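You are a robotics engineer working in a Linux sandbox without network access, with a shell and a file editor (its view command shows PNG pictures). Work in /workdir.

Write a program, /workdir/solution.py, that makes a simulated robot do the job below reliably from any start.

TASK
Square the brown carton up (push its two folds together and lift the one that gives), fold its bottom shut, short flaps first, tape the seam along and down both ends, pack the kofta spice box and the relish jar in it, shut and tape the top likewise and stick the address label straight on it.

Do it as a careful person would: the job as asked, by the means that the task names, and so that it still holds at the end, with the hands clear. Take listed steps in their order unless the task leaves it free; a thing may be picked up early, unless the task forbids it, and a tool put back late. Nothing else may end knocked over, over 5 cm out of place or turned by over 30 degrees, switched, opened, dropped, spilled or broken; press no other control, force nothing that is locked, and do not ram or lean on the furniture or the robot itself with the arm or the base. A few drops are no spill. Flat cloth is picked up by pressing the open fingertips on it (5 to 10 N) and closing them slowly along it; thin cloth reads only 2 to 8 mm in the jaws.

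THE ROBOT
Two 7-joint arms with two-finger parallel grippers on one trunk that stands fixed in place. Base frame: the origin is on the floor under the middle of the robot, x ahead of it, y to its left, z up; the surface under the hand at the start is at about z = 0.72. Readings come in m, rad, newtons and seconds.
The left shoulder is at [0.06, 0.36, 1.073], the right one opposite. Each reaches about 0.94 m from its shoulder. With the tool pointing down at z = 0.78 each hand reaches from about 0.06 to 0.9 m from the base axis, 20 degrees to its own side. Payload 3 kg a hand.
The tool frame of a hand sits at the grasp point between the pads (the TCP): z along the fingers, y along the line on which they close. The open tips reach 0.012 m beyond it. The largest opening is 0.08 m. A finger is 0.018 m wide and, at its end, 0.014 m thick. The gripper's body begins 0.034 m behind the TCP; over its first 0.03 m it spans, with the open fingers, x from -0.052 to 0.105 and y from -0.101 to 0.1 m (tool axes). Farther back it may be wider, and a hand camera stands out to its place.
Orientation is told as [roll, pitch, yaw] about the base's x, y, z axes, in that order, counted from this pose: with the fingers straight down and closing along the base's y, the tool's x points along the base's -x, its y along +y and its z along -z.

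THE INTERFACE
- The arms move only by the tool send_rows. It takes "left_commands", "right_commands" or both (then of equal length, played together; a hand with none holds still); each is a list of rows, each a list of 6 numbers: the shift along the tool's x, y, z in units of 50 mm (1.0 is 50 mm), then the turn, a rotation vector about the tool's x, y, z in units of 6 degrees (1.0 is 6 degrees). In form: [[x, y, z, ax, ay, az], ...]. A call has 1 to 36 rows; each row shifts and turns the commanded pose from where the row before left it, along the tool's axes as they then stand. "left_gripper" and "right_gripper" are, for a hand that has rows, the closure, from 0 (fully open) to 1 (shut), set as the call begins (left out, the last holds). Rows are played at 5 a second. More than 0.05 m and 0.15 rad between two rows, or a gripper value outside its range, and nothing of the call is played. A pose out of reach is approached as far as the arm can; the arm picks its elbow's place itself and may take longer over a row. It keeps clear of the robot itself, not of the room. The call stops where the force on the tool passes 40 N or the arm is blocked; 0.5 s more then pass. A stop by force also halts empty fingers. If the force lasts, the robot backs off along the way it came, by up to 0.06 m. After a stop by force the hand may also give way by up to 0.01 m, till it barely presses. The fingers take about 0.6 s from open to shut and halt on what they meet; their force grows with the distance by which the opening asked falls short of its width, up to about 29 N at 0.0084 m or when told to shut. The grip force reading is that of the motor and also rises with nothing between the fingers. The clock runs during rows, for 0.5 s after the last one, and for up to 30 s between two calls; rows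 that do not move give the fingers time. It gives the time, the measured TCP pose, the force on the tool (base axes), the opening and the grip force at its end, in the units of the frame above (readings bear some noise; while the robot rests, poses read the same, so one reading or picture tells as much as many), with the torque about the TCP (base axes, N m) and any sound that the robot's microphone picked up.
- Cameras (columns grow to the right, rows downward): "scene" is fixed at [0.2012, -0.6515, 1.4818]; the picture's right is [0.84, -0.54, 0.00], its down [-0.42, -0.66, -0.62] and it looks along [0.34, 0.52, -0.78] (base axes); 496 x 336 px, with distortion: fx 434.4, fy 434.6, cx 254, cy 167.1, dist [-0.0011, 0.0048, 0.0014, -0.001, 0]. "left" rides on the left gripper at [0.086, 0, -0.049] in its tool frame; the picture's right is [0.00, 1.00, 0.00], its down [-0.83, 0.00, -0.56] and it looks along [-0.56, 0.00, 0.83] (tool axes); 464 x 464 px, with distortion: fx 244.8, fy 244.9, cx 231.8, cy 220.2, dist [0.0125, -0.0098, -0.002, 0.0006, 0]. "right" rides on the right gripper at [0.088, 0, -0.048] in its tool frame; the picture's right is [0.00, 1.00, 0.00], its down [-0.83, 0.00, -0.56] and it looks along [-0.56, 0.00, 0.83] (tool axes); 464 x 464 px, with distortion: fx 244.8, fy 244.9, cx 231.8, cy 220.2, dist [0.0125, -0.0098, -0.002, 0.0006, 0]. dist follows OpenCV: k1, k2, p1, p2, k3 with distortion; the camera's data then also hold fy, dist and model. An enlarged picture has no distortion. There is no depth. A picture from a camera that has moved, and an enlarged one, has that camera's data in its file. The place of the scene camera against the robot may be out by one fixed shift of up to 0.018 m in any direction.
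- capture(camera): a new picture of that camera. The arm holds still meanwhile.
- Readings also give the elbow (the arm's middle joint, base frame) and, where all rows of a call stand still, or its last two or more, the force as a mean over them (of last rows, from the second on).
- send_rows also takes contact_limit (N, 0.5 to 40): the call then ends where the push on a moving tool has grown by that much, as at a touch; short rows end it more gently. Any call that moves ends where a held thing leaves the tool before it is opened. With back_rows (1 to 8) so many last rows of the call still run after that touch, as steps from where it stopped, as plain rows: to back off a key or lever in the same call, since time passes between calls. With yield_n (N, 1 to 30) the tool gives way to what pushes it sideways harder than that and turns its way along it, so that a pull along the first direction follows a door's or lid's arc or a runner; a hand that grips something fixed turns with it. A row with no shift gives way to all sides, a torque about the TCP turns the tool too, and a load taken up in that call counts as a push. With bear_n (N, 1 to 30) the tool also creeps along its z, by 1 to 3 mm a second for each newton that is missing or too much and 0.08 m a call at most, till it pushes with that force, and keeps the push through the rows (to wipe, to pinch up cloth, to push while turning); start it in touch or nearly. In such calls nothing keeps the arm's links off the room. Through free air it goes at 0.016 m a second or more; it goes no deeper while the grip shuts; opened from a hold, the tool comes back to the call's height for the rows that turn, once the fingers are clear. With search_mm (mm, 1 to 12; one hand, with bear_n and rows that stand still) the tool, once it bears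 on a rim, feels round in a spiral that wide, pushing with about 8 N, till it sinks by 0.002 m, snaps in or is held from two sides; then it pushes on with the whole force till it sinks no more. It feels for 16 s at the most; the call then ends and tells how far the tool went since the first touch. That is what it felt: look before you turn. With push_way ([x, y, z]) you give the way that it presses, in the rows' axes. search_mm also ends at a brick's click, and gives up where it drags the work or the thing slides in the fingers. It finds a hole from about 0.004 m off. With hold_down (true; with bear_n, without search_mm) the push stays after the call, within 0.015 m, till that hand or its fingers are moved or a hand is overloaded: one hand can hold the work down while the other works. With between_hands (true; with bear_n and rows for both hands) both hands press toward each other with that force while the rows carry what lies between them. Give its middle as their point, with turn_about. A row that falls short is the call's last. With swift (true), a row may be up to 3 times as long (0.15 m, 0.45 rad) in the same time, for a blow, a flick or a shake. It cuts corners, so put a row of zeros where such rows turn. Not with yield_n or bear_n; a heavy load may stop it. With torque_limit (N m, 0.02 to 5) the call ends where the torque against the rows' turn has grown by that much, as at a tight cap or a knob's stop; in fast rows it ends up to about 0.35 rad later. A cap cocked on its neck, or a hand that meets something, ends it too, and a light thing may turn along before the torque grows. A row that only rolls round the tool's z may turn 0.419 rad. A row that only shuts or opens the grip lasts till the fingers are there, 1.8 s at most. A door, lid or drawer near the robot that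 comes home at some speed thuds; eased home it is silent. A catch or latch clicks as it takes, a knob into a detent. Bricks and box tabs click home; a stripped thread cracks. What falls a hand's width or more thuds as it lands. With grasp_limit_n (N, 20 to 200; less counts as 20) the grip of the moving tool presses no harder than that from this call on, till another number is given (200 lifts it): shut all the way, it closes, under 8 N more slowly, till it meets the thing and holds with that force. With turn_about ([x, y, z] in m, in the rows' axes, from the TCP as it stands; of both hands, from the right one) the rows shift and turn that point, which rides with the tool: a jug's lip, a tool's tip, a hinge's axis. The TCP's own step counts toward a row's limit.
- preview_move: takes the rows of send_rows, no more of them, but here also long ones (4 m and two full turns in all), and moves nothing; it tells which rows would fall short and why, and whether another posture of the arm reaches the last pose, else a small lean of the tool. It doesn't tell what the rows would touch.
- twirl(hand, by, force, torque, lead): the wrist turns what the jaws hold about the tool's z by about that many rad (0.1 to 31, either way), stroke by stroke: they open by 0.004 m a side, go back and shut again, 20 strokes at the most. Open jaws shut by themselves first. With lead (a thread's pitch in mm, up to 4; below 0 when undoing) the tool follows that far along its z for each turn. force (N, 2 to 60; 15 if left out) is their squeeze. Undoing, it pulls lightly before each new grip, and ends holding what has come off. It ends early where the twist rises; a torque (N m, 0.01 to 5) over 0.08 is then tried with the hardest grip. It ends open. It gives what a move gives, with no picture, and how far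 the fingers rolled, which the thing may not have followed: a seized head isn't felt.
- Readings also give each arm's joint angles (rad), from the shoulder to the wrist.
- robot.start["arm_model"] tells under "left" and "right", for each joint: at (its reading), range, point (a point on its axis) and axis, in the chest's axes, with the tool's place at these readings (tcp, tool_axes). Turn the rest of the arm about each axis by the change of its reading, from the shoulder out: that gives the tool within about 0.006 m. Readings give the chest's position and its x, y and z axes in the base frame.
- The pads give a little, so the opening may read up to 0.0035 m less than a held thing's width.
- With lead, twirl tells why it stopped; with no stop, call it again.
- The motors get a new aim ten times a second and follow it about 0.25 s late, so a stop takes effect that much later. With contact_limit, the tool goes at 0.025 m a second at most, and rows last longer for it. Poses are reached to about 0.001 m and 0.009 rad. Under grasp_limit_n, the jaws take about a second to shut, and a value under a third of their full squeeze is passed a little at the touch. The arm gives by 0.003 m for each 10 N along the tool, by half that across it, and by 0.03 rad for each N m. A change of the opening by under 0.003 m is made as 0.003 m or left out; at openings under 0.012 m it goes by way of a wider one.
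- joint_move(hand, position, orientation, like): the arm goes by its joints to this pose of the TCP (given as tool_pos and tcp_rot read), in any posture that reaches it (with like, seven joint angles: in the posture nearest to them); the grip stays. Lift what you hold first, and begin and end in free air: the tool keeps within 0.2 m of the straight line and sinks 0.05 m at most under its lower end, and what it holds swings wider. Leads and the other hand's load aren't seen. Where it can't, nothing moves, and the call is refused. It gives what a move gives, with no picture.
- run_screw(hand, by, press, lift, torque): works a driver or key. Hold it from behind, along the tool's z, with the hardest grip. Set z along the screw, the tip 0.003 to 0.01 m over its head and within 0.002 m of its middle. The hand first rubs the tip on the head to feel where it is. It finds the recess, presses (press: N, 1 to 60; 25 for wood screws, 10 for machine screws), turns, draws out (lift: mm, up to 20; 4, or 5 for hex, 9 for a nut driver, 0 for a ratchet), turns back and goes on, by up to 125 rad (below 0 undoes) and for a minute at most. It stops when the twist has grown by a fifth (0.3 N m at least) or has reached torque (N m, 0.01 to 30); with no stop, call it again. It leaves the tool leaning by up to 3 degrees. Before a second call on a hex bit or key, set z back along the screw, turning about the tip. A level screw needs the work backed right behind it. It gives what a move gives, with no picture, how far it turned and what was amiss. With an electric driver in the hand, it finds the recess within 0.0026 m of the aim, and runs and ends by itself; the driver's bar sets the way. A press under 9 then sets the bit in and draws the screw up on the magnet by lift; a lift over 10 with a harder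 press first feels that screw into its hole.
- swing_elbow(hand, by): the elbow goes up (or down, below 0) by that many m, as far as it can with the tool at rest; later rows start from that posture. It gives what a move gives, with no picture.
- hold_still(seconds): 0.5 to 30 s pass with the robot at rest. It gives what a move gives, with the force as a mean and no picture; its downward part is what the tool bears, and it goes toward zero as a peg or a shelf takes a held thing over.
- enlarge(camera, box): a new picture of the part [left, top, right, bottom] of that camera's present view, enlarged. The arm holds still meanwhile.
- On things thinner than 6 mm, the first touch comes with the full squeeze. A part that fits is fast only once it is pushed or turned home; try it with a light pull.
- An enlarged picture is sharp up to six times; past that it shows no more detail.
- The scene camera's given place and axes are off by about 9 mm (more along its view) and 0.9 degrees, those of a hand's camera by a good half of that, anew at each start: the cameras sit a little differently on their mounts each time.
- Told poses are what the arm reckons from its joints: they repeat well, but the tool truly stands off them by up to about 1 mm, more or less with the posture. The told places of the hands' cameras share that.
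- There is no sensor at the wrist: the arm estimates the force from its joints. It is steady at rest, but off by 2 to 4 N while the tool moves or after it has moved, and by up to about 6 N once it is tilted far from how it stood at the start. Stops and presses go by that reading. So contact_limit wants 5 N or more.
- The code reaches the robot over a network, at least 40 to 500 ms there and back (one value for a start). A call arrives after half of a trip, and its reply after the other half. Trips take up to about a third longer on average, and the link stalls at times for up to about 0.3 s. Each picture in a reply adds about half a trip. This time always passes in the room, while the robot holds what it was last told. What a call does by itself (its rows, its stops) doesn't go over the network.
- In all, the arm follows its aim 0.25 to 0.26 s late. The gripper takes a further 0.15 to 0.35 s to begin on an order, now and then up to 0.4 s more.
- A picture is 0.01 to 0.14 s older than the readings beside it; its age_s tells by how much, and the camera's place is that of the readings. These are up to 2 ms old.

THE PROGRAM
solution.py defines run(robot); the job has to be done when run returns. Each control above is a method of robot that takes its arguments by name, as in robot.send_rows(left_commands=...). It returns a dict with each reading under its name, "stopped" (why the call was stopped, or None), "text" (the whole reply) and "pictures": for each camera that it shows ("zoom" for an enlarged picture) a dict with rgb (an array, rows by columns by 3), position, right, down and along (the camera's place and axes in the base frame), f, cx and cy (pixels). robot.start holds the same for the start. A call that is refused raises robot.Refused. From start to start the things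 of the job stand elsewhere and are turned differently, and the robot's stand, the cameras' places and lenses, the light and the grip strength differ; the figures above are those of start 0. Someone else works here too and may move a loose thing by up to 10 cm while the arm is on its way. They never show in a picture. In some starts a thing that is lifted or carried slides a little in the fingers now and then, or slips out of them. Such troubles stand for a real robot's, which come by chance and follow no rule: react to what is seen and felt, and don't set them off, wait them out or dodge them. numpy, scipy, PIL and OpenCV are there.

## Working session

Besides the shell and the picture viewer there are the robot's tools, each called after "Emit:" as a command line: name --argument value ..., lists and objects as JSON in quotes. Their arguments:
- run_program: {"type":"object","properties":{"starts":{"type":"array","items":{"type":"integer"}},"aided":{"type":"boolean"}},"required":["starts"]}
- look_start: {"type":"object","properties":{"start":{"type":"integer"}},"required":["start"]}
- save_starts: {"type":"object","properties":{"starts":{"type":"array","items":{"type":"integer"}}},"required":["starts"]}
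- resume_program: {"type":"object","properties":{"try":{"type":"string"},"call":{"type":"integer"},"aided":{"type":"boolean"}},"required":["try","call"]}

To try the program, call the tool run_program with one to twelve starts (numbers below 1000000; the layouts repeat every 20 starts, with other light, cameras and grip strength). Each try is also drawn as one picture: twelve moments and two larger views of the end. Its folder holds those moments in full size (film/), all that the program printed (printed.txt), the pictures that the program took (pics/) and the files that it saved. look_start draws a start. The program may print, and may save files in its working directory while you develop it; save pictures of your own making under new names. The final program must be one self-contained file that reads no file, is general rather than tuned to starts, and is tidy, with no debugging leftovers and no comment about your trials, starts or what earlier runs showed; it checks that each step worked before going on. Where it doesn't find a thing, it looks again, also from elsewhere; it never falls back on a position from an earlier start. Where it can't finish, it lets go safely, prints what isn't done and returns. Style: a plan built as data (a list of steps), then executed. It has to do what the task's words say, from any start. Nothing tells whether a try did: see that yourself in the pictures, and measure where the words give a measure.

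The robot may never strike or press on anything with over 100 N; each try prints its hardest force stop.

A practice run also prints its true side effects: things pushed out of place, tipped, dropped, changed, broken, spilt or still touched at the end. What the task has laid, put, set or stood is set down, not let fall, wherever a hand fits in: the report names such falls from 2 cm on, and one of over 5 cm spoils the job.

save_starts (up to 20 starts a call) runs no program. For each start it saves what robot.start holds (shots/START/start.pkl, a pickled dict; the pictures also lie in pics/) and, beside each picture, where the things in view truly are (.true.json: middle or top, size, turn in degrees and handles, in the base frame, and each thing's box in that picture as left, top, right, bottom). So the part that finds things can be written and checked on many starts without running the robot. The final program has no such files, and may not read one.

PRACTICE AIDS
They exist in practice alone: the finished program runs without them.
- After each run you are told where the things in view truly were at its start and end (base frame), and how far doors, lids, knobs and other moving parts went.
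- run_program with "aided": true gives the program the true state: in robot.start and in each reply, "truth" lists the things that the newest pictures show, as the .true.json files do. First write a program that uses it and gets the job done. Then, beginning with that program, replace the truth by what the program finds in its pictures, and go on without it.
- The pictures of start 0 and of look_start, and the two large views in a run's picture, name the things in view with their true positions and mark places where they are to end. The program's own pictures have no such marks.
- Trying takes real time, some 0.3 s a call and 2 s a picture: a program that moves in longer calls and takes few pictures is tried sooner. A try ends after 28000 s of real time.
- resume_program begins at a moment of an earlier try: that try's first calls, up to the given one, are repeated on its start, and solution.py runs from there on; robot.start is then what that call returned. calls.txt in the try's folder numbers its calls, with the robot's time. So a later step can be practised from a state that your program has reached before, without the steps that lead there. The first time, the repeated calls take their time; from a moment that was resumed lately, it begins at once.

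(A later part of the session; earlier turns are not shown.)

View /tmp/m.png

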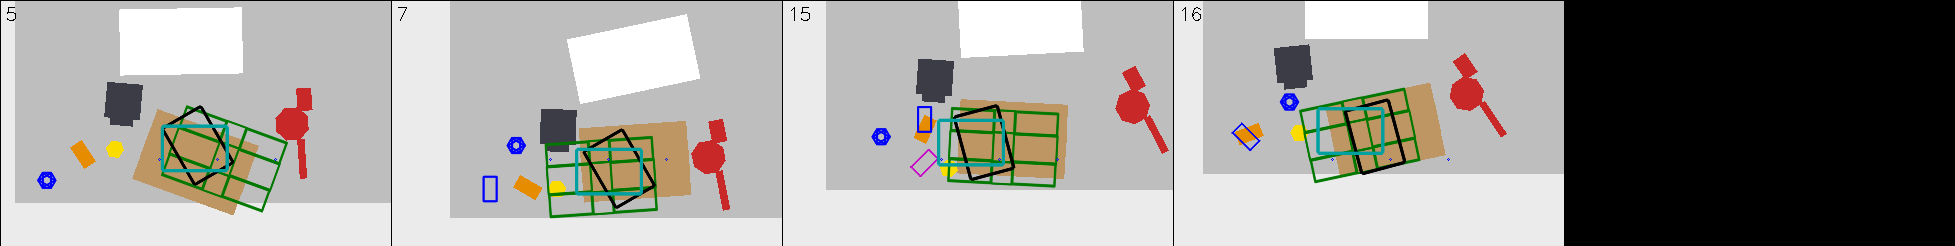

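Emit:
run_program --starts '[7,11,16,15]' --aided true

```text
start 7: the program ran to its end; ended at 1071 s after 438 calls; force stops 0; side effects: none; picture: runs/085_start7/film.png
truly, at the start (base frame, m): brown carton middle [0.489, -0.215, 0.722], turned -86.0 degrees; kofta spice box middle [0.405, 0.08, 0.74], turned 60.0 degrees; brown carton inside top [0.444, -0.219, 0.798], turned -86.0 degrees; relish jar middle [0.4, -0.021, 0.752], turned 126.0 degrees; address label middle [0.587, -0.024, 0.795], turned -92.0 degrees; brown carton back wall middle [0.5, -0.365, 0.731], turned to 178.0 degrees (shut 90.0, open 0.0); brown carton back bottom flap middle [0.411, -0.371, 0.731], turned to 0.0 degrees (shut 90.0, open 0.0); label feeder middle [0.613, -0.025, 0.757], turned -92.0 degrees; brown carton left wall middle [0.486, -0.18, 0.728], turned to 2.0 degrees (shut 90.0, open 0.0); brown carton front bottom flap middle [0.4, -0.222, 0.722], turned to 0.0 degrees (shut 90.0, open 0.0); brown carton left bottom flap middle [0.401, -0.187, 0.728], turned to 0.0 degrees (shut 90.0, open 0.0); brown carton right bottom flap middle [0.417, -0.406, 0.724], turned to -0.0 degrees (shut 90.0, open 0.0); brown carton back top flap middle [0.588, -0.358, 0.731], turned to 0.0 degrees (shut 90.0, open 0.0); brown carton front top flap middle [0.577, -0.209, 0.722], turned to 0.0 degrees (shut 90.0, open 0.0); brown carton left top flap middle [0.571, -0.174, 0.728], turned to 0.0 degrees (shut 90.0, open 0.0); brown carton right top flap middle [0.587, -0.394, 0.724], turned to -0.0 degrees (shut 90.0, open 0.0)
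truly, at the end (base frame, m): brown carton middle [0.492, -0.137, 0.772], turned 28.0 degrees; address label middle [0.502, -0.177, 0.825], turned -62.0 degrees; brown carton front top flap middle [0.51, -0.17, 0.823], turned to 90.2 degrees (shut 90.0, open 0.0); brown carton left top flap middle [0.464, -0.237, 0.819], turned to 89.9 degrees (shut 90.0, open 0.0); brown carton back top flap middle [0.549, -0.237, 0.823], turned to 90.1 degrees (shut 90.0, open 0.0); brown carton left wall middle [0.431, -0.256, 0.772], turned to 88.6 degrees (shut 90.0, open 0.0); brown carton back wall middle [0.567, -0.271, 0.772], turned to 91.4 degrees (shut 90.0, open 0.0); brown carton right top flap middle [0.595, -0.17, 0.819], turned to 89.9 degrees (shut 90.0, open 0.0); red tape gun middle [0.473, -0.552, 0.749], turned 14.0 degrees; brown carton right wall middle [0.628, -0.152, 0.772], turned to 88.6 degrees (shut 90.0, open 0.0); label feeder middle [0.614, -0.024, 0.757], turned -92.0 degrees; leaflet middle [0.831, -0.281, 0.853], turned -77.0 degrees
truly, parts that move: brown carton back wall turns from 90 (shut) to 0 (open) degrees: 178 at the start, 45 to 178 on the way, 91.4 at the end; brown carton back bottom flap turns from 90 (shut) to 0 (open) degrees: 0 at the start, -16.8 to 90.5 on the way, 90 at the end; brown carton left wall turns from 90 (shut) to 0 (open) degrees: 2 at the start, 2 to 135 on the way, 88.6 at the end; brown carton front bottom flap turns from 90 (shut) to 0 (open) degrees: 0 at the start, -2.3 to 90.3 on the way, 90 at the end; brown carton left bottom flap turns from 90 (shut) to 0 (open) degrees: 0 at the start, 0 to 112.2 on the way, 89.7 at the end; brown carton right bottom flap turns from 90 (shut) to 0 (open) degrees: -0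 at the start, -0.3 to 115.8 on the way, 89.7 at the end; brown carton back top flap turns from 90 (shut) to 0 (open) degrees: 0 at the start, -99.3 to 90.6 on the way, 90.1 at the end; brown carton front top flap turns from 90 (shut) to 0 (open) degrees: 0 at the start, -100.5 to 90.3 on the way, 90.2 at the end
Trouble on trying to make room: stopped in row 5 (left hand): the held thing left the tool; the commanded pose
Trouble on trying to tape the bottom: left hand out of reach, approached as far as the arm can: row 8 (row 8: 
Trouble on trying to turn it upright: left hand out of reach, approached as far as the arm can: row 3 (row 3: 
The carton is packed, taped and labelled.

start 11: the program ran to its end; ended at 847 s after 380 calls; force stops 1, the hardest at 40 N; side effects: none; picture: runs/085_start11/film.png
truly, at the start (base frame, m): brown carton middle [0.405, -0.066, 0.722], turned -103.0 degrees; kofta spice box middle [0.323, 0.306, 0.74], turned 113.0 degrees; brown carton inside top [0.361, -0.056, 0.798], turned -103.0 degrees; relish jar middle [0.445, 0.141, 0.752], turned 89.0 degrees; address label middle [0.568, 0.108, 0.795], turned -96.0 degrees; brown carton back top flap middle [0.456, -0.233, 0.731], turned to 0.0 degrees (shut 90.0, open 0.0); brown carton front top flap middle [0.491, -0.087, 0.722], turned to 0.0 degrees (shut 90.0, open 0.0); brown carton left top flap middle [0.495, -0.052, 0.728], turned to 0.0 degrees (shut 90.0, open 0.0); leaflet middle [0.761, -0.238, 0.853], turned -94.0 degrees; brown carton right top flap middle [0.444, -0.266, 0.724], turned to -0.0 degrees (shut 90.0, open 0.0); brown carton back wall middle [0.37, -0.212, 0.731], turned to 178.0 degrees (shut 90.0, open 0.0); brown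 carton left wall middle [0.413, -0.032, 0.728], turned to 2.0 degrees (shut 90.0, open 0.0); brown carton right wall middle [0.362, -0.246, 0.724], turned to 2.0 degrees (shut 90.0, open 0.0); brown carton back bottom flap middle [0.283, -0.191, 0.731], turned to 0.0 degrees (shut 90.0, open 0.0); brown carton front bottom flap middle [0.318, -0.046, 0.722], turned to 0.0 degrees (shut 90.0, open 0.0); brown carton left bottom flap middle [0.33, -0.012, 0.728], turned to 0.0 degrees (shut 90.0, open 0.0)
truly, at the end (base frame, m): brown carton middle [0.466, -0.074, 0.772], turned 27.0 degrees; address label middle [0.472, -0.116, 0.825], turned -63.0 degrees; brown carton front top flap middle [0.483, -0.108, 0.823], turned to 90.3 degrees (shut 90.0, open 0.0); brown carton left top flap middle [0.435, -0.175, 0.819], turned to 90.0 degrees (shut 90.0, open 0.0); brown carton back top flap middle [0.52, -0.176, 0.823], turned to 90.1 degrees (shut 90.0, open 0.0); red tape gun middle [0.451, -0.473, 0.749], turned 21.0 degrees; brown carton back wall middle [0.537, -0.21, 0.772], turned to 90.8 degrees (shut 90.0, open 0.0); brown carton left wall middle [0.402, -0.193, 0.772], turned to 89.2 degrees (shut 90.0, open 0.0); brown carton right top flap middle [0.567, -0.109, 0.819], turned to 90.0 degrees (shut 90.0, open 0.0); label feeder middle [0.594, 0.106, 0.757], turned -96.0 degrees; brown carton right wall middle [0.601, -0.091, 0.772], turned to 89.2 degrees (shut 90.0, open 0.0); leaflet middle [0.761, -0.238, 0.853], turned -94.0 degrees
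truly, parts that move: brown carton back top flap turns from 90 (shut) to 0 (open) degrees: 0 at the start, -99.2 to 90.6 on the way, 90.1 at the end; brown carton front top flap turns from 90 (shut) to 0 (open) degrees: 0 at the start, -99.3 to 90.3 on the way, 90.3 at the end; brown carton left top flap turns from 90 (shut) to 0 (open) degrees: 0 at the start, 0 to 121.6 on the way, 90 at the end; brown carton right top flap turns from 90 (shut) to 0 (open) degrees: -0 at the start, -0 to 120.2 on the way, 90 at the end; brown carton back wall turns from 90 (shut) to 0 (open) degrees: 178 at the start, 45 to 178 on the way, 90.8 at the end; brown carton left wall turns from 90 (shut) to 0 (open) degrees: 2 at the start, 2 to 135 on the way, 89.2 at the end; brown carton right wall turns from 90 (shut) to 0 (open) degrees: 2 at the start, 2 to 135 on the way, 89.2 at the end; brown carton back bottom flap turns from 90 (shut) to 0 (open) degrees: 0 at the start, -15.2 to 90.5 on the way, 90 at the end
Trouble on trying to stick the label on: stopped in row 4 (right hand): the force on the tool passed its limit
Stopped, as it doesn't work. Not done: stick the label on

start 16: the program ran to its end; ended at 353 s after 157 calls; force stops 0; side effects: none; picture: runs/085_start16/film.png
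truly, at the start (base frame, m): brown carton middle [0.588, -0.107, 0.722], turned -78.0 degrees; kofta spice box middle [0.59, 0.289, 0.74], turned -69.0 degrees; brown carton inside top [0.544, -0.116, 0.798], turned -78.0 degrees; relish jar middle [0.594, 0.116, 0.752], turned -63.0 degrees; address label middle [0.805, 0.134, 0.795], turned -84.0 degrees; brown carton back wall middle [0.618, -0.254, 0.731], turned to 178.0 degrees (shut 90.0, open 0.0); brown carton back top flap middle [0.705, -0.236, 0.731], turned to 0.0 degrees (shut 90.0, open 0.0); brown carton back bottom flap middle [0.531, -0.272, 0.731], turned to 0.0 degrees (shut 90.0, open 0.0); brown carton left wall middle [0.581, -0.073, 0.728], turned to 2.0 degrees (shut 90.0, open 0.0); brown carton front top flap middle [0.675, -0.09, 0.722], turned to 0.0 degrees (shut 90.0, open 0.0); brown carton left top flap middle [0.664, -0.056, 0.728], turned to 0.0 degrees (shut 90.0, open 0.0); brown carton front bottom flap middle [0.501, -0.125, 0.722], turned to 0.0 degrees (shut 90.0, open 0.0); brown carton left bottom flap middle [0.497, -0.09, 0.728], turned to 0.0 degrees (shut 90.0, open 0.0); label feeder middle [0.831, 0.137, 0.757], turned -84.0 degrees; red tape gun middle [0.703, -0.489, 0.749], turned 34.0 degrees
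truly, at the end (base frame, m): brown carton middle [0.564, -0.07, 0.846], turned -164.0 degrees; kofta spice box middle [0.58, 0.3, 0.74], turned -135.0 degrees; relish jar middle [0.702, 0.149, 0.752], turned -4.0 degrees; address label middle [0.805, 0.134, 0.795], turned -84.0 degrees; brown carton front bottom flap middle [0.572, -0.099, 0.92], turned to 52.5 degrees (shut 90.0, open 0.0); brown carton right bottom flap middle [0.511, -0.166, 0.894], turned to 88.7 degrees (shut 90.0, open 0.0); brown carton back bottom flap middle [0.592, -0.191, 0.92], turned to 52.5 degrees (shut 90.0, open 0.0); brown carton right wall middle [0.474, -0.175, 0.846], turned to 87.6 degrees (shut 90.0, open 0.0); brown carton left bottom flap middle [0.653, -0.124, 0.894], turned to 88.7 degrees (shut 90.0, open 0.0); brown carton back wall middle [0.6, -0.22, 0.846], turned to 92.4 degrees (shut 90.0, open 0.0); brown carton left wall middle [0.69, -0.115, 0.846], turned to 87.6 degrees (shut 90.0, open 0.0); brown carton front top flap middle [0.564, -0.071, 0.758], turned to 1.8 degrees (shut 90.0, open 0.0); red tape gun middle [0.743, -0.217, 0.749], turned -113.0 degrees; brown carton right top flap middle [0.474, -0.175, 0.762], turned to -0.0 degrees (shut 90.0, open 0.0); brown carton back top flap middle [0.6, -0.219, 0.758], turned to 0.7 degrees (shut 90.0, open 0.0); brown carton left top flap middle [0.689, -0.115, 0.762], turned to 1.4 degrees (shut 90.0, open 0.0)
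truly, parts that move: brown carton back wall turns from 90 (shut) to 0 (open) degrees: 178 at the start, 45 to 178 on the way, 92.4 at the end; brown carton back top flap turns from 90 (shut) to 0 (open) degrees: 0 at the start, -0.3 to 4 on the way, 0.7 at the end; brown carton back bottom flap turns from 90 (shut) to 0 (open) degrees: 0 at the start, -14 to 90.5 on the way, 52.5 at the end; brown carton left wall turns from 90 (shut) to 0 (open) degrees: 2 at the start, 2 to 135 on the way, 87.6 at the end; brown carton front top flap turns from 90 (shut) to 0 (open) degrees: 0 at the start, -1.6 to 1.8 on the way, 1.8 at the end; brown carton left top flap turns from 90 (shut) to 0 (open) degrees: 0 at the start, 0 to 1.4 on the way, 1.4 at the end; brown carton front bottom flap turns from 90 (shut) to 0 (open) degrees: 0 at the start, -2.3 to 90 on the way, 52.5 at the end; brown carton left bottom flap turns from 90 (shut) to 0 (open) degrees: 0 at the start, 0 to 114.7 on the way, 88.7 at the end
Trouble on trying to tape the bottom: the gun has slid in the fingers
Stopped, as right hand out of reach, approached as far as the arm can: row 1 (row 1: the arm is stretched; sho

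start 15: the program ran to its end; ended at 539 s after 272 calls; force stops 0; side effects: none; picture: runs/085_start15/film.png
truly, at the start (base frame, m): brown carton middle [0.576, -0.168, 0.722], turned -93.0 degrees; kofta spice box middle [0.606, 0.058, 0.74], turned -25.0 degrees; brown carton inside top [0.531, -0.166, 0.798], turned -93.0 degrees; relish jar middle [0.47, -0.024, 0.752], turned -12.0 degrees; address label middle [0.758, 0.026, 0.795], turned -94.0 degrees; brown carton back wall middle [0.568, -0.318, 0.731], turned to 178.0 degrees (shut 90.0, open 0.0); brown carton back bottom flap middle [0.479, -0.313, 0.731], turned to 0.0 degrees (shut 90.0, open 0.0); brown carton back top flap middle [0.656, -0.323, 0.731], turned to 0.0 degrees (shut 90.0, open 0.0); brown carton front bottom flap middle [0.487, -0.163, 0.722], turned to 0.0 degrees (shut 90.0, open 0.0); brown carton left wall middle [0.578, -0.133, 0.728], turned to 2.0 degrees (shut 90.0, open 0.0); brown carton front top flap middle [0.664, -0.173, 0.722], turned to 0.0 degrees (shut 90.0, open 0.0); brown carton left bottom flap middle [0.493, -0.129, 0.728], turned to 0.0 degrees (shut 90.0, open 0.0); brown carton left top flap middle [0.662, -0.138, 0.728], turned to 0.0 degrees (shut 90.0, open 0.0); label feeder middle [0.784, 0.024, 0.757], turned -94.0 degrees; red tape gun middle [0.656, -0.683, 0.749], turned 28.0 degrees; leaflet middle [0.961, -0.272, 0.853], turned -87.0 degrees
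truly, at the end (base frame, m): brown carton middle [0.538, -0.072, 0.772], turned 14.0 degrees; kofta spice box middle [0.64, 0.061, 0.74], turned -1.0 degrees; brown carton inside top [0.557, -0.147, 0.728], turned 14.0 degrees; relish jar middle [0.58, 0.209, 0.752], turned -12.0 degrees; address label middle [0.758, 0.026, 0.795], turned -94.0 degrees; brown carton front top flap middle [0.531, -0.044, 0.848], turned to -50.1 degrees (shut 90.0, open 0.0); brown carton back top flap middle [0.589, -0.248, 0.847], turned to -50.2 degrees (shut 90.0, open 0.0); brown carton left top flap middle [0.452, -0.174, 0.857], turned to 0.1 degrees (shut 90.0, open 0.0); brown carton back wall middle [0.582, -0.22, 0.772], turned to 92.5 degrees (shut 90.0, open 0.0); brown carton right top flap middle [0.669, -0.119, 0.857], turned to -0.0 degrees (shut 90.0, open 0.0); brown carton left wall middle [0.452, -0.174, 0.772], turned to 87.5 degrees (shut 90.0, open 0.0); brown carton front bottom flap middle [0.548, -0.109, 0.722], turned to 90.2 degrees (shut 90.0, open 0.0); brown carton left bottom flap middle [0.488, -0.163, 0.726], turned to 89.9 degrees (shut 90.0, open 0.0); brown carton back bottom flap middle [0.573, -0.183, 0.722], turned to 90.2 degrees (shut 90.0, open 0.0); brown carton right wall middle [0.669, -0.119, 0.772], turned to 87.5 degrees (shut 90.0, open 0.0); brown carton right bottom flap middle [0.632, -0.13, 0.726], turned to 89.9 degrees (shut 90.0, open 0.0)
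truly, parts that move: brown carton back wall turns from 90 (shut) to 0 (open) degrees: 178 at the start, 45 to 178 on the way, 92.5 at the end; brown carton back bottom flap turns from 90 (shut) to 0 (open) degrees: 0 at the start, -16.5 to 90.5 on the way, 90.2 at the end; brown carton back top flap turns from 90 (shut) to 0 (open) degrees: 0 at the start, -99.8 to 5.1 on the way, -50.2 at the end; brown carton front bottom flap turns from 90 (shut) to 0 (open) degrees: 0 at the start, -3.3 to 90.3 on the way, 90.2 at the end; brown carton left wall turns from 90 (shut) to 0 (open) degrees: 2 at the start, 2 to 135 on the way, 87.5 at the end; brown carton front top flap turns from 90 (shut) to 0 (open) degrees: 0 at the start, -99.6 to 1.7 on the way, -50.1 at the end; brown carton left bottom flap turns from 90 (shut) to 0 (open) degrees: 0 at the start, 0 to 116.2 on the way, 89.9 at the end; brown carton left top flap turns from 90 (shut) to 0 (open) degrees: 0 at the start, 0 to 0.1 on the way, 0.1 at the end
Trouble on trying to pack the spice box: the hand met something on its way down to the box
Trouble on trying to pack the spice box: the hand met something on its way down to the box
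Trouble on trying to pack the spice box: the hand met something on its way down to the box
Trouble on trying to pack the spice box: the hand met something on its way down to the box
Trouble on trying to pack the spice box: the hand met something on its way down to the box
Stopped, as it doesn't work. Not done: pack the spice box; pack the relish jar; fold the top's far short flap;
```

```bash
cd /workdir/dev && wc -l src/* && cat src/y_plan* && cat src/p_pack*
```

```text
  192 src/a_geom.py
  239 src/c_view.py
  242 src/d_things.py
  119 src/e_arms.py
  239 src/f_poses.py
  155 src/h_scene.py
  161 src/j_room.py
  123 src/k_erect.py
  145 src/m_close.py
   99 src/p_pack.py
  112 src/y_plan.py
 1826 total

# ---------------------------------------------------------------- the plan

class Step(NamedTuple):
    name: str
    action: Callable
    done: Callable          # tells from the latest pictures whether the step has worked
    back: int = 0           # how many earlier steps are checked again before another try
    tries: int = 3


def seen(what):
    return lambda job: what in job.seen_done


def at_spot(job, spot, shift, twist):
    return job.carton.distance(job.spots[spot]) < shift and abs(job.carton.yaw - job.spots[spot].yaw) < twist


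def folded(flaps, least=-90, most=135):
    return lambda job: all(least < job.flaps[which] < most for which in flaps)


LONG, SHORT = (RIGHT_SIDE, LEFT_SIDE), (FAR_END, NEAR_END)

PLAN = [
    Step("look over the table", survey, seen("survey")),
    Step("make room", clear_room, room_is_clear, tries=6),
    Step("lay the flat carton clear", slide_flat, lambda job: job.shear > 6 or at_spot(job, "square", 0.008, 4), 1, 5),
    Step("square the carton up", square_up, lambda job: job.shear > 60, 2, 4),
    Step("stand it bottom up", stand_up, lambda job: job.rim, 1),
    Step("fold the bottom's short flaps", fold_short_flaps_together, folded(SHORT, 50)),
    Step("turn it for taping", turn_to_work, lambda job: at_spot(job, "work", 0.015, 6) or folded(LONG, 20)(job)),
    Step("fold the bottom's long flaps", fold_long_flaps, folded(LONG, 25), 1),
    Step("tape the bottom", tape_seam, seen(RIM_INVERTED), tries=4),
    Step("turn it upright", turn_over, lambda job: job.rim == RIM_UPRIGHT),
    Step("spread the top open", splay_long_flaps, folded(LONG, most=-42)),
    Step("pack the spice box", partial(pack, name="box", side=1), seen("box"), tries=5),
    Step("pack the relish jar", partial(pack, name="jar", side=-1), seen("jar"), tries=5),
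    Step("fold the top's far short flap", partial(fold_short_flap, hand="right", which=FAR_END), folded([FAR_END], 50)),
    Step("fold the top's near short flap", partial(fold_short_flap, hand="left", which=NEAR_END), folded([NEAR_END], 50)),
    Step("raise the top's long flaps", raise_long_flaps, folded(LONG, -25)),
    Step("fold the top's long flaps", fold_long_flaps, folded(LONG, 25), 1),
    Step("tape the top", tape_seam, seen(RIM_UPRIGHT), tries=4),
    Step("make room for labelling", push_ahead, lambda job: elbow_room(job.carton) > 0.23),
    Step("peel the label off", peel_label, seen("label peeled"), tries=4),
    Step("stick the label on", stick_label, seen("label"), tries=1),
]


def let_go(job):
    """Sets down what is still held and takes the hands up."""
    arms = job.arms
    if job.held:
        name, hand, rest = job.held
        with suppress(Trouble):
            if arms.width(hand) > 0.0012:
                if name == "gun" and np.linalg.norm(arms.aim[hand].p - rest.p) > 0.02:
                    lay_gun_back(job)
                else:
                    if arms.aim[hand].p[2] > rest.p[2] + 0.05:
                        arms.rise(hand, height=0.98)
                        arms.fly(hand, rest.at_height(0.98), step=0.035, spin=6)
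                    set_down(job, rest)
        job.held = None
        arms.go(hand, grip=1 - OPENING[name] / 0.08, rest=4)
    for hand in HANDS:
        with suppress(Trouble):
            arms.rise(hand)
    for hand in HANDS:
        with suppress(Trouble):
            arms.go(hand, arms.aim[hand].moved(Y * np.sign(SHOULDER[hand][1]) * 0.05))
            arms.rise(hand)


def take_stock(job):
    """Looks where the carton is now, and whatever else has been in the hands."""
    if "survey" in job.seen_done:
        job.untwist()
        job.find_carton()
        for name in set(job.places) - set(job.shapes) - job.seen_done:
            if job.inside is None or name == "gun" or not now_inside(job, name):
                job.seek(name)


def perform(job, step):
    try:
        job.untwist()
        step.action(job)
    except Trouble as trouble:
        print(f"Trouble on trying to {step.name}: {trouble}")
        let_go(job)
        take_stock(job)


def run(robot):
    job, number, tried = Job(robot), 0, Counter()
    try:
        while number < len(PLAN):
            step = PLAN[number]
            if step.done(job):
                number += 1
                continue
            tried[number] += 1
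            require(tried[number] <= step.tries, "it doesn't work")
            perform(job, step)
            if not step.done(job):
                number -= step.back
        print("The carton is packed, taped and labelled.")
    except Trouble as trouble:
        let_go(job)
        print(f"Stopped, as {trouble}. Not done:", "; ".join(step.name for step in PLAN[number:]))

# ---------------------------------------------------------------- steps: packing and labelling

def now_inside(job, name):
    """Whether something new shows in the carton; it then counts as packed."""
    inside = interior(job.measure_standing(), job.carton)
    if changed_area(job.inside, inside) > 0.0005:
        job.inside = inside
        job.seen_done.add(name)
    return name in job.seen_done


def pack(job, name, side):
    """The right hand stands the thing on the carton's floor, against the long wall on that side."""
    arms = job.arms
    arrange(job, name)
    arms.fly("left", ASIDE["left"])
    grasp = take(job, name, "right", packing_grasps)
    out = job.carton.across * side
    half = JAR_RADIUS if name == "jar" else BOX_SIZE[0] / 2
    pose = packing_grasp(name, job.carton.shifted(0, side * (WIDTH / 2 - half - 0.002)), out, FLOOR)
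    inward = pose.moved(-out * 0.009)
    arms.go("right", grasp.raised(0.008), grasp.raised(0.024), grasp.raised(0.2), step=0.035)
    arms.fly("right", inward.raised(0.195), step=0.035, rest=1)
    arms.go("right", inward.raised(0.075), pose.raised(0.05), step=0.02)
    set_down(job, pose)
    arms.go("right", pose.raised(0.05), inward.raised(0.1), step=0.02)
    require(now_inside(job, name), f"the {name} is not in the carton")


def elbow_room(carton):
    """How far the left wrist stays from the right shoulder while it holds the label over the carton."""
    return np.linalg.norm(label_held(carton, -0.085, 0.034, 39).wrist - SHOULDER["right"])


def push_ahead(job):
    """The open left fingers push the shut carton away from the robot, into the room that the gun needed."""
    arms, carton = job.arms, job.carton
    way = next((way for way in np.arange(0.02, 0.08, 0.01) if elbow_room(carton.shifted(way)) > 0.245), 0.08)

    def behind(along):
        return Pose(carton.at(along - END - 0.011, 0, job.rim - 0.018), hand_axes(-carton.along, lean=8))

    arms.fly_both([behind(-0.015).raised(0.12), PARK["right"]], (behind(-0.015), None), grips=(0, None))
    arms.go("left", behind(way), step=0.005, rest=1)
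    arms.go("left", behind(way - 0.015))
    job.measure_standing(SHUT, carton.shifted(way))


def peel_label(job):
    """The left fingers take the label by its overhanging end and peel it off the feeder."""
    arms, label = job.arms, job.places["label"]
    arms.fly_both([tip_at(label.at(-0.1, 0, 0.98), pitched(label.along, 55)), PARK["right"]], grips=(0.55, 1), rest=1)
    label = job.seek("label", [job.look("left")], near=label)
    pinch = tip_at(label.at(0.017 - LABEL_LENGTH / 2, 0, LABEL_Z), pitched(label.along, 40))
    arms.fly("left", pinch.moved(Z * 0.1 - label.along * 0.04), pinch.moved(-label.along * 0.04), rest=1)
    job.confirm("label", "left")
    arms.go("left", pinch, step=0.015, rest=1)
    arms.go("left", grip=1, rest=4)
    arms.go("left", *[pinch.moved(Z * up - label.along * back) for back, up in ((0.005, 0.01), (0.015, 0.03), (0.03, 0.06), (0.05, 0.12))],
            step=0.008, rest=1)
    view = job.look("left")
    require(not view.share(view.white, label_faces(label)) > 0.5, "the label is still on the feeder")
    job.seen_done.add("label peeled")


def stick_label(job):
    """The left hand lays the label's free end on the lid; the right pins it down, then presses it on all over."""
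    arms, carton = job.arms, job.carton
    holding, lid = partial(label_held, carton), job.rim + CARD / 2

    def pinning(up):
        return touching(carton.at(0.022, LABEL_ACROSS - 0.004, lid + up), Z, hand_axes(heading(carton.yaw + 112), lean=-38))

    def dabbing(along, up):
        return tip_at(carton.at(along, LABEL_ACROSS, lid + up), hand_axes(-carton.along))

    arms.rise("left", height=1.0)
    arms.fly("left", holding(-0.035, 0.17, 30), holding(-0.035, 0.1, 30), step=0.03, rest=2)
    arms.go("left", *[holding(*way) for way in ((-0.035, 0.06, 30), (-0.045, 0.045, 33), (-0.051, 0.03, 36), (-0.054, 0.018, 39))],
            step=0.006, spin=3, rest=1)
    beside = pinning(0.012).moved(-carton.across * 0.12)
    arms.fly("right", beside.raised(0.12), beside, pinning(0.012))
    arms.go("right", pinning(-0.003), step=0.004, rest=1)
    arms.go("left", grip=0.9, rest=3)
    arms.go("left", holding(-0.07, 0.026, 39), holding(-0.085, 0.034, 39), step=0.006)
    arms.go("left", holding(-0.085, 0.1, 45).moved(carton.across * 0.1))
    arms.fly("left", PARK["left"])
    arms.go("right", pinning(0.06))
    for grip in (1, 0.52):
        arms.fly("right", dabbing(0.037, 0.06), dabbing(0.037, 0.015), grip=grip, rest=2)
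        arms.go("right", *[dabbing(along, up) for along in np.arange(0.037, -0.06, -0.016)
                           for up in (0.007, 0.003, 0.0005, -0.002, -0.002, 0.007)])
        arms.go("right", dabbing(-0.059, 0.06))
    views = job.measure_standing(SHUT)
    on_lid = LABEL._replace(faces=partial(label_faces, z=lid))
    values, found = fit_outline(views, on_lid, job.carton.shifted(-0.014, LABEL_ACROSS), (0.02, 0.02, 10))
    require(found > 0.4 and abs(values[2] - job.carton.yaw) < 6, "the label doesn't lie straight on the lid")
    job.seen_done.add("label")
```

```bash
cd /workdir/dev && cat src/a_geom* src/e_arms* 
```

```text
"""Erect a flat carton, tape its bottom, pack it, tape its top and label it, with two arms.

The hand cameras find everything; the job is the list PLAN at the end of this file.
Lengths are in metres, angles in degrees, all in the base frame.
"""
from collections import Counter
from contextlib import suppress
from functools import lru_cache, partial
from itertools import product
from typing import Callable, NamedTuple

import cv2
import numpy as np
from scipy.ndimage import gaussian_filter1d, map_coordinates
from scipy.optimize import least_squares
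from scipy.spatial.transform import Rotation

# ---------------------------------------------------------------- dimensions

TABLE = 0.72
LENGTH, WIDTH, HEIGHT, FLAP, CARD = 0.22, 0.15, 0.101, 0.076, 0.0035   # carton, inside
SIDE, END = WIDTH / 2 + CARD, LENGTH / 2 + CARD          # outer faces, from the middle
SIDE_HINGE, END_HINGE = SIDE - CARD / 2, END - CARD / 2
SHORT_DROP = 0.004                                       # short flaps hinge lower than long ones
RIM_INVERTED = TABLE + FLAP + HEIGHT                     # upper hinges when it stands on its flaps
RIM_UPRIGHT = TABLE + HEIGHT + 0.0015
FLOOR = 0.0045                                           # the long flaps, between the short ones
JAR_RADIUS, JAR_HEIGHT = 0.026, 0.064
BOX_SIZE = np.array([0.085, 0.045, 0.040])
THICKNESS = {"jar": 2 * JAR_RADIUS, "box": BOX_SIZE[1], "gun": 0.0225}     # between the jaws
OPENING = {"jar": 0.072, "box": 0.063, "gun": 0.056, "carton": 0.032}
LABEL_LENGTH, LABEL_WIDTH, LABEL_Z = 0.114, 0.076, TABLE + 0.075
LABEL_ACROSS = 0.034                                     # its place on the lid, as on the leaflet
TIP = 0.012                                              # fingertips beyond the TCP
SHOULDER = {"left": np.array([0.06, 0.36, 1.073]), "right": np.array([0.06, -0.36, 1.073])}
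HANDS = ("left", "right")


class Trouble(Exception):
    """Something did not go as planned."""


def require(condition, complaint):
    if not condition:
        raise Trouble(complaint)


# ---------------------------------------------------------------- geometry

X, Y, Z = np.eye(3)
FINGERS_DOWN = np.diag([-1.0, 1.0, -1.0])


def vec(*values):
    return np.array(values, float)


def unit(v):
    return v / np.linalg.norm(v)


def sin(angle):
    return np.sin(np.radians(angle))


def cos(angle):
    return np.cos(np.radians(angle))


def turn(axis, angle):
    return Rotation.from_rotvec(unit(axis) * np.radians(angle)).as_matrix()


def heading(yaw):
    return vec(cos(yaw), sin(yaw), 0)


def yaw_of(way):
    return np.degrees(np.arctan2(way[1], way[0]))


def wrap(angle, period=360):
    return (angle + period / 2) % period - period / 2


class Pose(NamedTuple):
    """Place and axes of a tool."""
    p: np.ndarray
    R: np.ndarray

    @property
    def wrist(self):
        return self.p - self.R[:, 2] * 0.21

    def moved(self, shift):
        return Pose(self.p + shift, self.R)

    def raised(self, rise):
        return self.moved(Z * rise)

    def at_height(self, z):
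        return self.raised(z - self.p[2])


class Place(NamedTuple):
    """Where a thing stands on the table; `along` is its long axis."""
    x: float
    y: float
    yaw: float = 0.0

    @property
    def along(self):
        return heading(self.yaw)

    @property
    def across(self):
        return heading(self.yaw + 90)

    @property
    def axes(self):
        return np.column_stack([self.along, self.across, Z])

    def at(self, along=0.0, across=0.0, z=TABLE):
        return vec(self.x, self.y, z) + self.along * along + self.across * across

    def shifted(self, along, across=0.0, yaw=0.0):
        return Place(*self.at(along, across)[:2], self.yaw + yaw)

    def distance(self, other):
        return np.hypot(self.x - other.x, self.y - other.y)


def hand_axes(camera_way, lean_way=None, lean=0.0):
    """Tool axes: fingers down and the camera towards camera_way, then leaned towards lean_way."""
    upright = np.column_stack([camera_way, np.cross(-Z, camera_way), -Z])
    return turn(np.cross(Z, camera_way if lean_way is None else lean_way), lean) @ upright


def tip_at(point, R):
    """The pose that has the middle of the fingertips' end face at the point."""
    return Pose(point - R[:, 2] * TIP, R)


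def touching(point, normal, R):
    """The pose in which the leading edge of the shut fingertips touches a surface at the point."""
    lead = np.clip(8 * (R.T @ -normal)[:2], -1, 1) * (0.009, 0.014)
    return Pose(point - R @ vec(*lead, TIP), R)


def flap_ways(out, angle):
    """Direction from the hinge to the edge, and the outer normal, of a flap folded in by the angle."""
    return Z * cos(angle) - out * sin(angle), out * cos(angle) + Z * sin(angle)


class Block(NamedTuple):
    """A box in space."""
    centre: np.ndarray
    axes: np.ndarray
    half: np.ndarray

    @classmethod
    def spanning(cls, origin, axes, *ranges):
        low, high = np.array(ranges, float).T
        return cls(origin + axes @ (low + high) / 2, axes, (high - low) / 2)

    @classmethod
    def standing(cls, place, *ranges):
        return cls.spanning(place.at(), place.axes, *ranges)

    def distance(self, points):
        beyond = np.abs((points - self.centre) @ self.axes) - self.half
        return np.linalg.norm(np.maximum(beyond, 0), axis=-1) + np.minimum(beyond.max(-1), 0)

    def points(self, spacing=0.016):
        lines = [np.linspace(-h, h, int(np.ceil(2 * h / spacing)) + 1) for h in self.half]
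        grid = np.stack(np.meshgrid(*lines), -1).reshape(-1, 3)
        return self.centre + grid[np.isclose(np.abs(grid), self.half).any(1)] @ self.axes.T

    def faces(self):
        u, v, w = (self.axes * self.half).T
        return [quad(self.centre + s * c - a - b, 2 * a, 2 * b)
                for a, b, c in ((u, v, w), (v, w, u), (w, u, v)) for s in (-1, 1)]


def quad(corner, one, other):
    return np.array([corner, corner + one, corner + one + other, corner + other])


def disc(centre, radius, corners=20):
    angles = np.arange(corners) * 360 / corners
    return centre + radius * np.column_stack([cos(angles), sin(angles), 0 * angles])


# ---------------------------------------------------------------- the arms

CAMERA = Pose(vec(0.087, 0, -0.0485), turn(Y, -34.26) @ turn(Z, 90))      # in tool axes


def viewpoint(eye, target, yaw):
    """The hand pose that puts its camera at the eye, looking at the target."""
    along = unit(target - eye)
    right = unit(heading(yaw + 90) - along * (heading(yaw + 90) @ along))
    R = np.column_stack([right, np.cross(along, right), along]) @ CAMERA.R.T
    return Pose(eye - R @ CAMERA.p, R)


def twist_and_lean(hand, pose):
    """A pose's yaw, counted within the wrist's range, and the lean that comes on top of it."""
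    axis = np.cross(-Z, pose.R[:, 2])
    lean = axis * np.arctan2(np.linalg.norm(axis), -pose.R[2, 2]) / max(np.linalg.norm(axis), 1e-9)
    middle = yaw_of(pose.p - SHOULDER[hand]) + (45 if hand == "right" else -45)
    yaw = middle + wrap(yaw_of(-Rotation.from_rotvec(-lean).apply(pose.R[:, 0])) - middle)
    return yaw, turn(Z, -yaw) @ lean


def glide(hand, start, end, count=8):
    """Poses from start to end that turn the wrist the way round that it can go."""
    (yaw0, lean0), (yaw1, lean1) = twist_and_lean(hand, start), twist_and_lean(hand, end)
    return [Pose(start.p + (end.p - start.p) * t, turn(Z, yaw0 + (yaw1 - yaw0) * t)
                 @ Rotation.from_rotvec(lean0 + (lean1 - lean0) * t).as_matrix() @ FINGERS_DOWN)
            for t in np.arange(1, count + 1) / count]


class Arms:
    """Sends the hands along poses and keeps their latest readings."""

    def __init__(self, robot):
        self.robot, self.reply, self.heard = robot, robot.start, ""
        self.aim = {hand: self.pose(hand) for hand in HANDS}

    def pose(self, hand):
        R = Rotation.from_euler("xyz", self.reply[hand + "_tcp_rot"]).as_matrix() @ FINGERS_DOWN
        return Pose(vec(*self.reply[hand + "_tool_pos"]), R)

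    def force(self, hand):
        return vec(*self.reply[hand + "_wrist_force"])

    def width(self, hand):
        return self.reply[hand + "_width"]

    def order(self, control, **arguments):
        try:
            self.reply = getattr(self.robot, control)(**arguments)
        except self.robot.Refused as refusal:
            self.aim = {hand: self.pose(hand) for hand in HANDS}
            raise Trouble(str(refusal)) from None

    def rows_for(self, paths, step, spin):
        rows = {hand: [] for hand in paths}
        for ends in zip(*paths.values()):
            legs = [(end.p - self.aim[hand].p, Rotation.from_matrix(self.aim[hand].R.T @ end.R).as_rotvec(degrees=True))
                    for hand, end in zip(paths, ends)]
            count = int(max(max(np.linalg.norm(shift) / step, np.linalg.norm(twist) / spin) for shift, twist in legs)) + 1
            for hand, end, (shift, twist) in zip(paths, ends, legs):
                for k in range(count):
                    R = self.aim[hand].R @ Rotation.from_rotvec(twist * k / count, degrees=True).as_matrix()
                    rows[hand].append(np.concatenate([R.T @ shift / 0.05, twist / 6]) / count)
                self.aim[hand] = end
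        return rows

    def follow(self, paths, grips, step=0.048, spin=8.4, rest=0, **options):
        """Plays the hands' paths together. True if a touch that was asked for ended them."""
        rows = {hand: np.array(own + [np.zeros(6)] * rest) for hand, own in self.rows_for(paths, step, spin).items()}
        options.update({hand + "_gripper": grip for hand, grip in zip(paths, grips) if grip is not None})
        for first in range(0, max(map(len, rows.values())), 36):
            self.order("send_rows", **{hand + "_commands": own[first:first + 36].tolist() for hand, own in rows.items()}, **options)
            lines = self.reply["text"].splitlines()
            self.heard += " ".join(line for line in lines if line.startswith("heard"))
            fault = self.reply["stopped"] or next((line for line in lines if "out of reach" in line), None)
            if fault:
                self.aim.update({hand: self.pose(hand) for hand in paths})
                if "as much as was asked" in fault:
                    return True
                raise Trouble(fault)
        return False

    def go(self, hand, *poses, grip=None, **options):
        return self.follow({hand: poses or [self.aim[hand]]}, [grip], **options)

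    def go_both(self, *pairs, grips=(None, None), **options):
        """Each pair is a pose for the left hand and one for the right; None keeps a hand where it is."""
        paths = {hand: [self.aim[hand]] for hand in HANDS}
        for pair in pairs:
            for hand, pose in zip(HANDS, pair):
                paths[hand].append(paths[hand][-1] if pose is None else pose)
        return self.follow({hand: path[1:] for hand, path in paths.items()}, grips, **options)

    def fly(self, hand, pose, *then, **options):
        return self.go(hand, *glide(hand, self.aim[hand], pose), *then, **options)

    def fly_both(self, pair, *then, **options):
        glides = [glide(hand, self.aim[hand], pose) for hand, pose in zip(HANDS, pair)]
        return self.go_both(*zip(*glides), *then, **options)

    def rise(self, *hands, height=1.03, **options):
        """Takes the hands (or both) straight up to the height, if they are under it."""
        low = [hand for hand in hands or HANDS if self.aim[hand].p[2] < height - 0.001]
        if low:
            self.follow({hand: [self.aim[hand].at_height(height)] for hand in low}, (), **options)

    def twist(self, hand):
        """How far the upper arm is twisted, which happens bit by bit as the hand travels."""
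        return abs(np.degrees(self.reply[hand + "_joint angles"][2]))

    def take_posture(self, hand, pose, joints):
        angles = Rotation.from_matrix(pose.R @ FINGERS_DOWN).as_euler("xyz")
        self.order("joint_move", hand=hand, position=pose.p.tolist(), orientation=angles.tolist(), like=joints)
        self.aim[hand] = self.pose(hand)

    def picture(self, hand):
        return self.robot.capture(camera=hand)["pictures"][hand]
```

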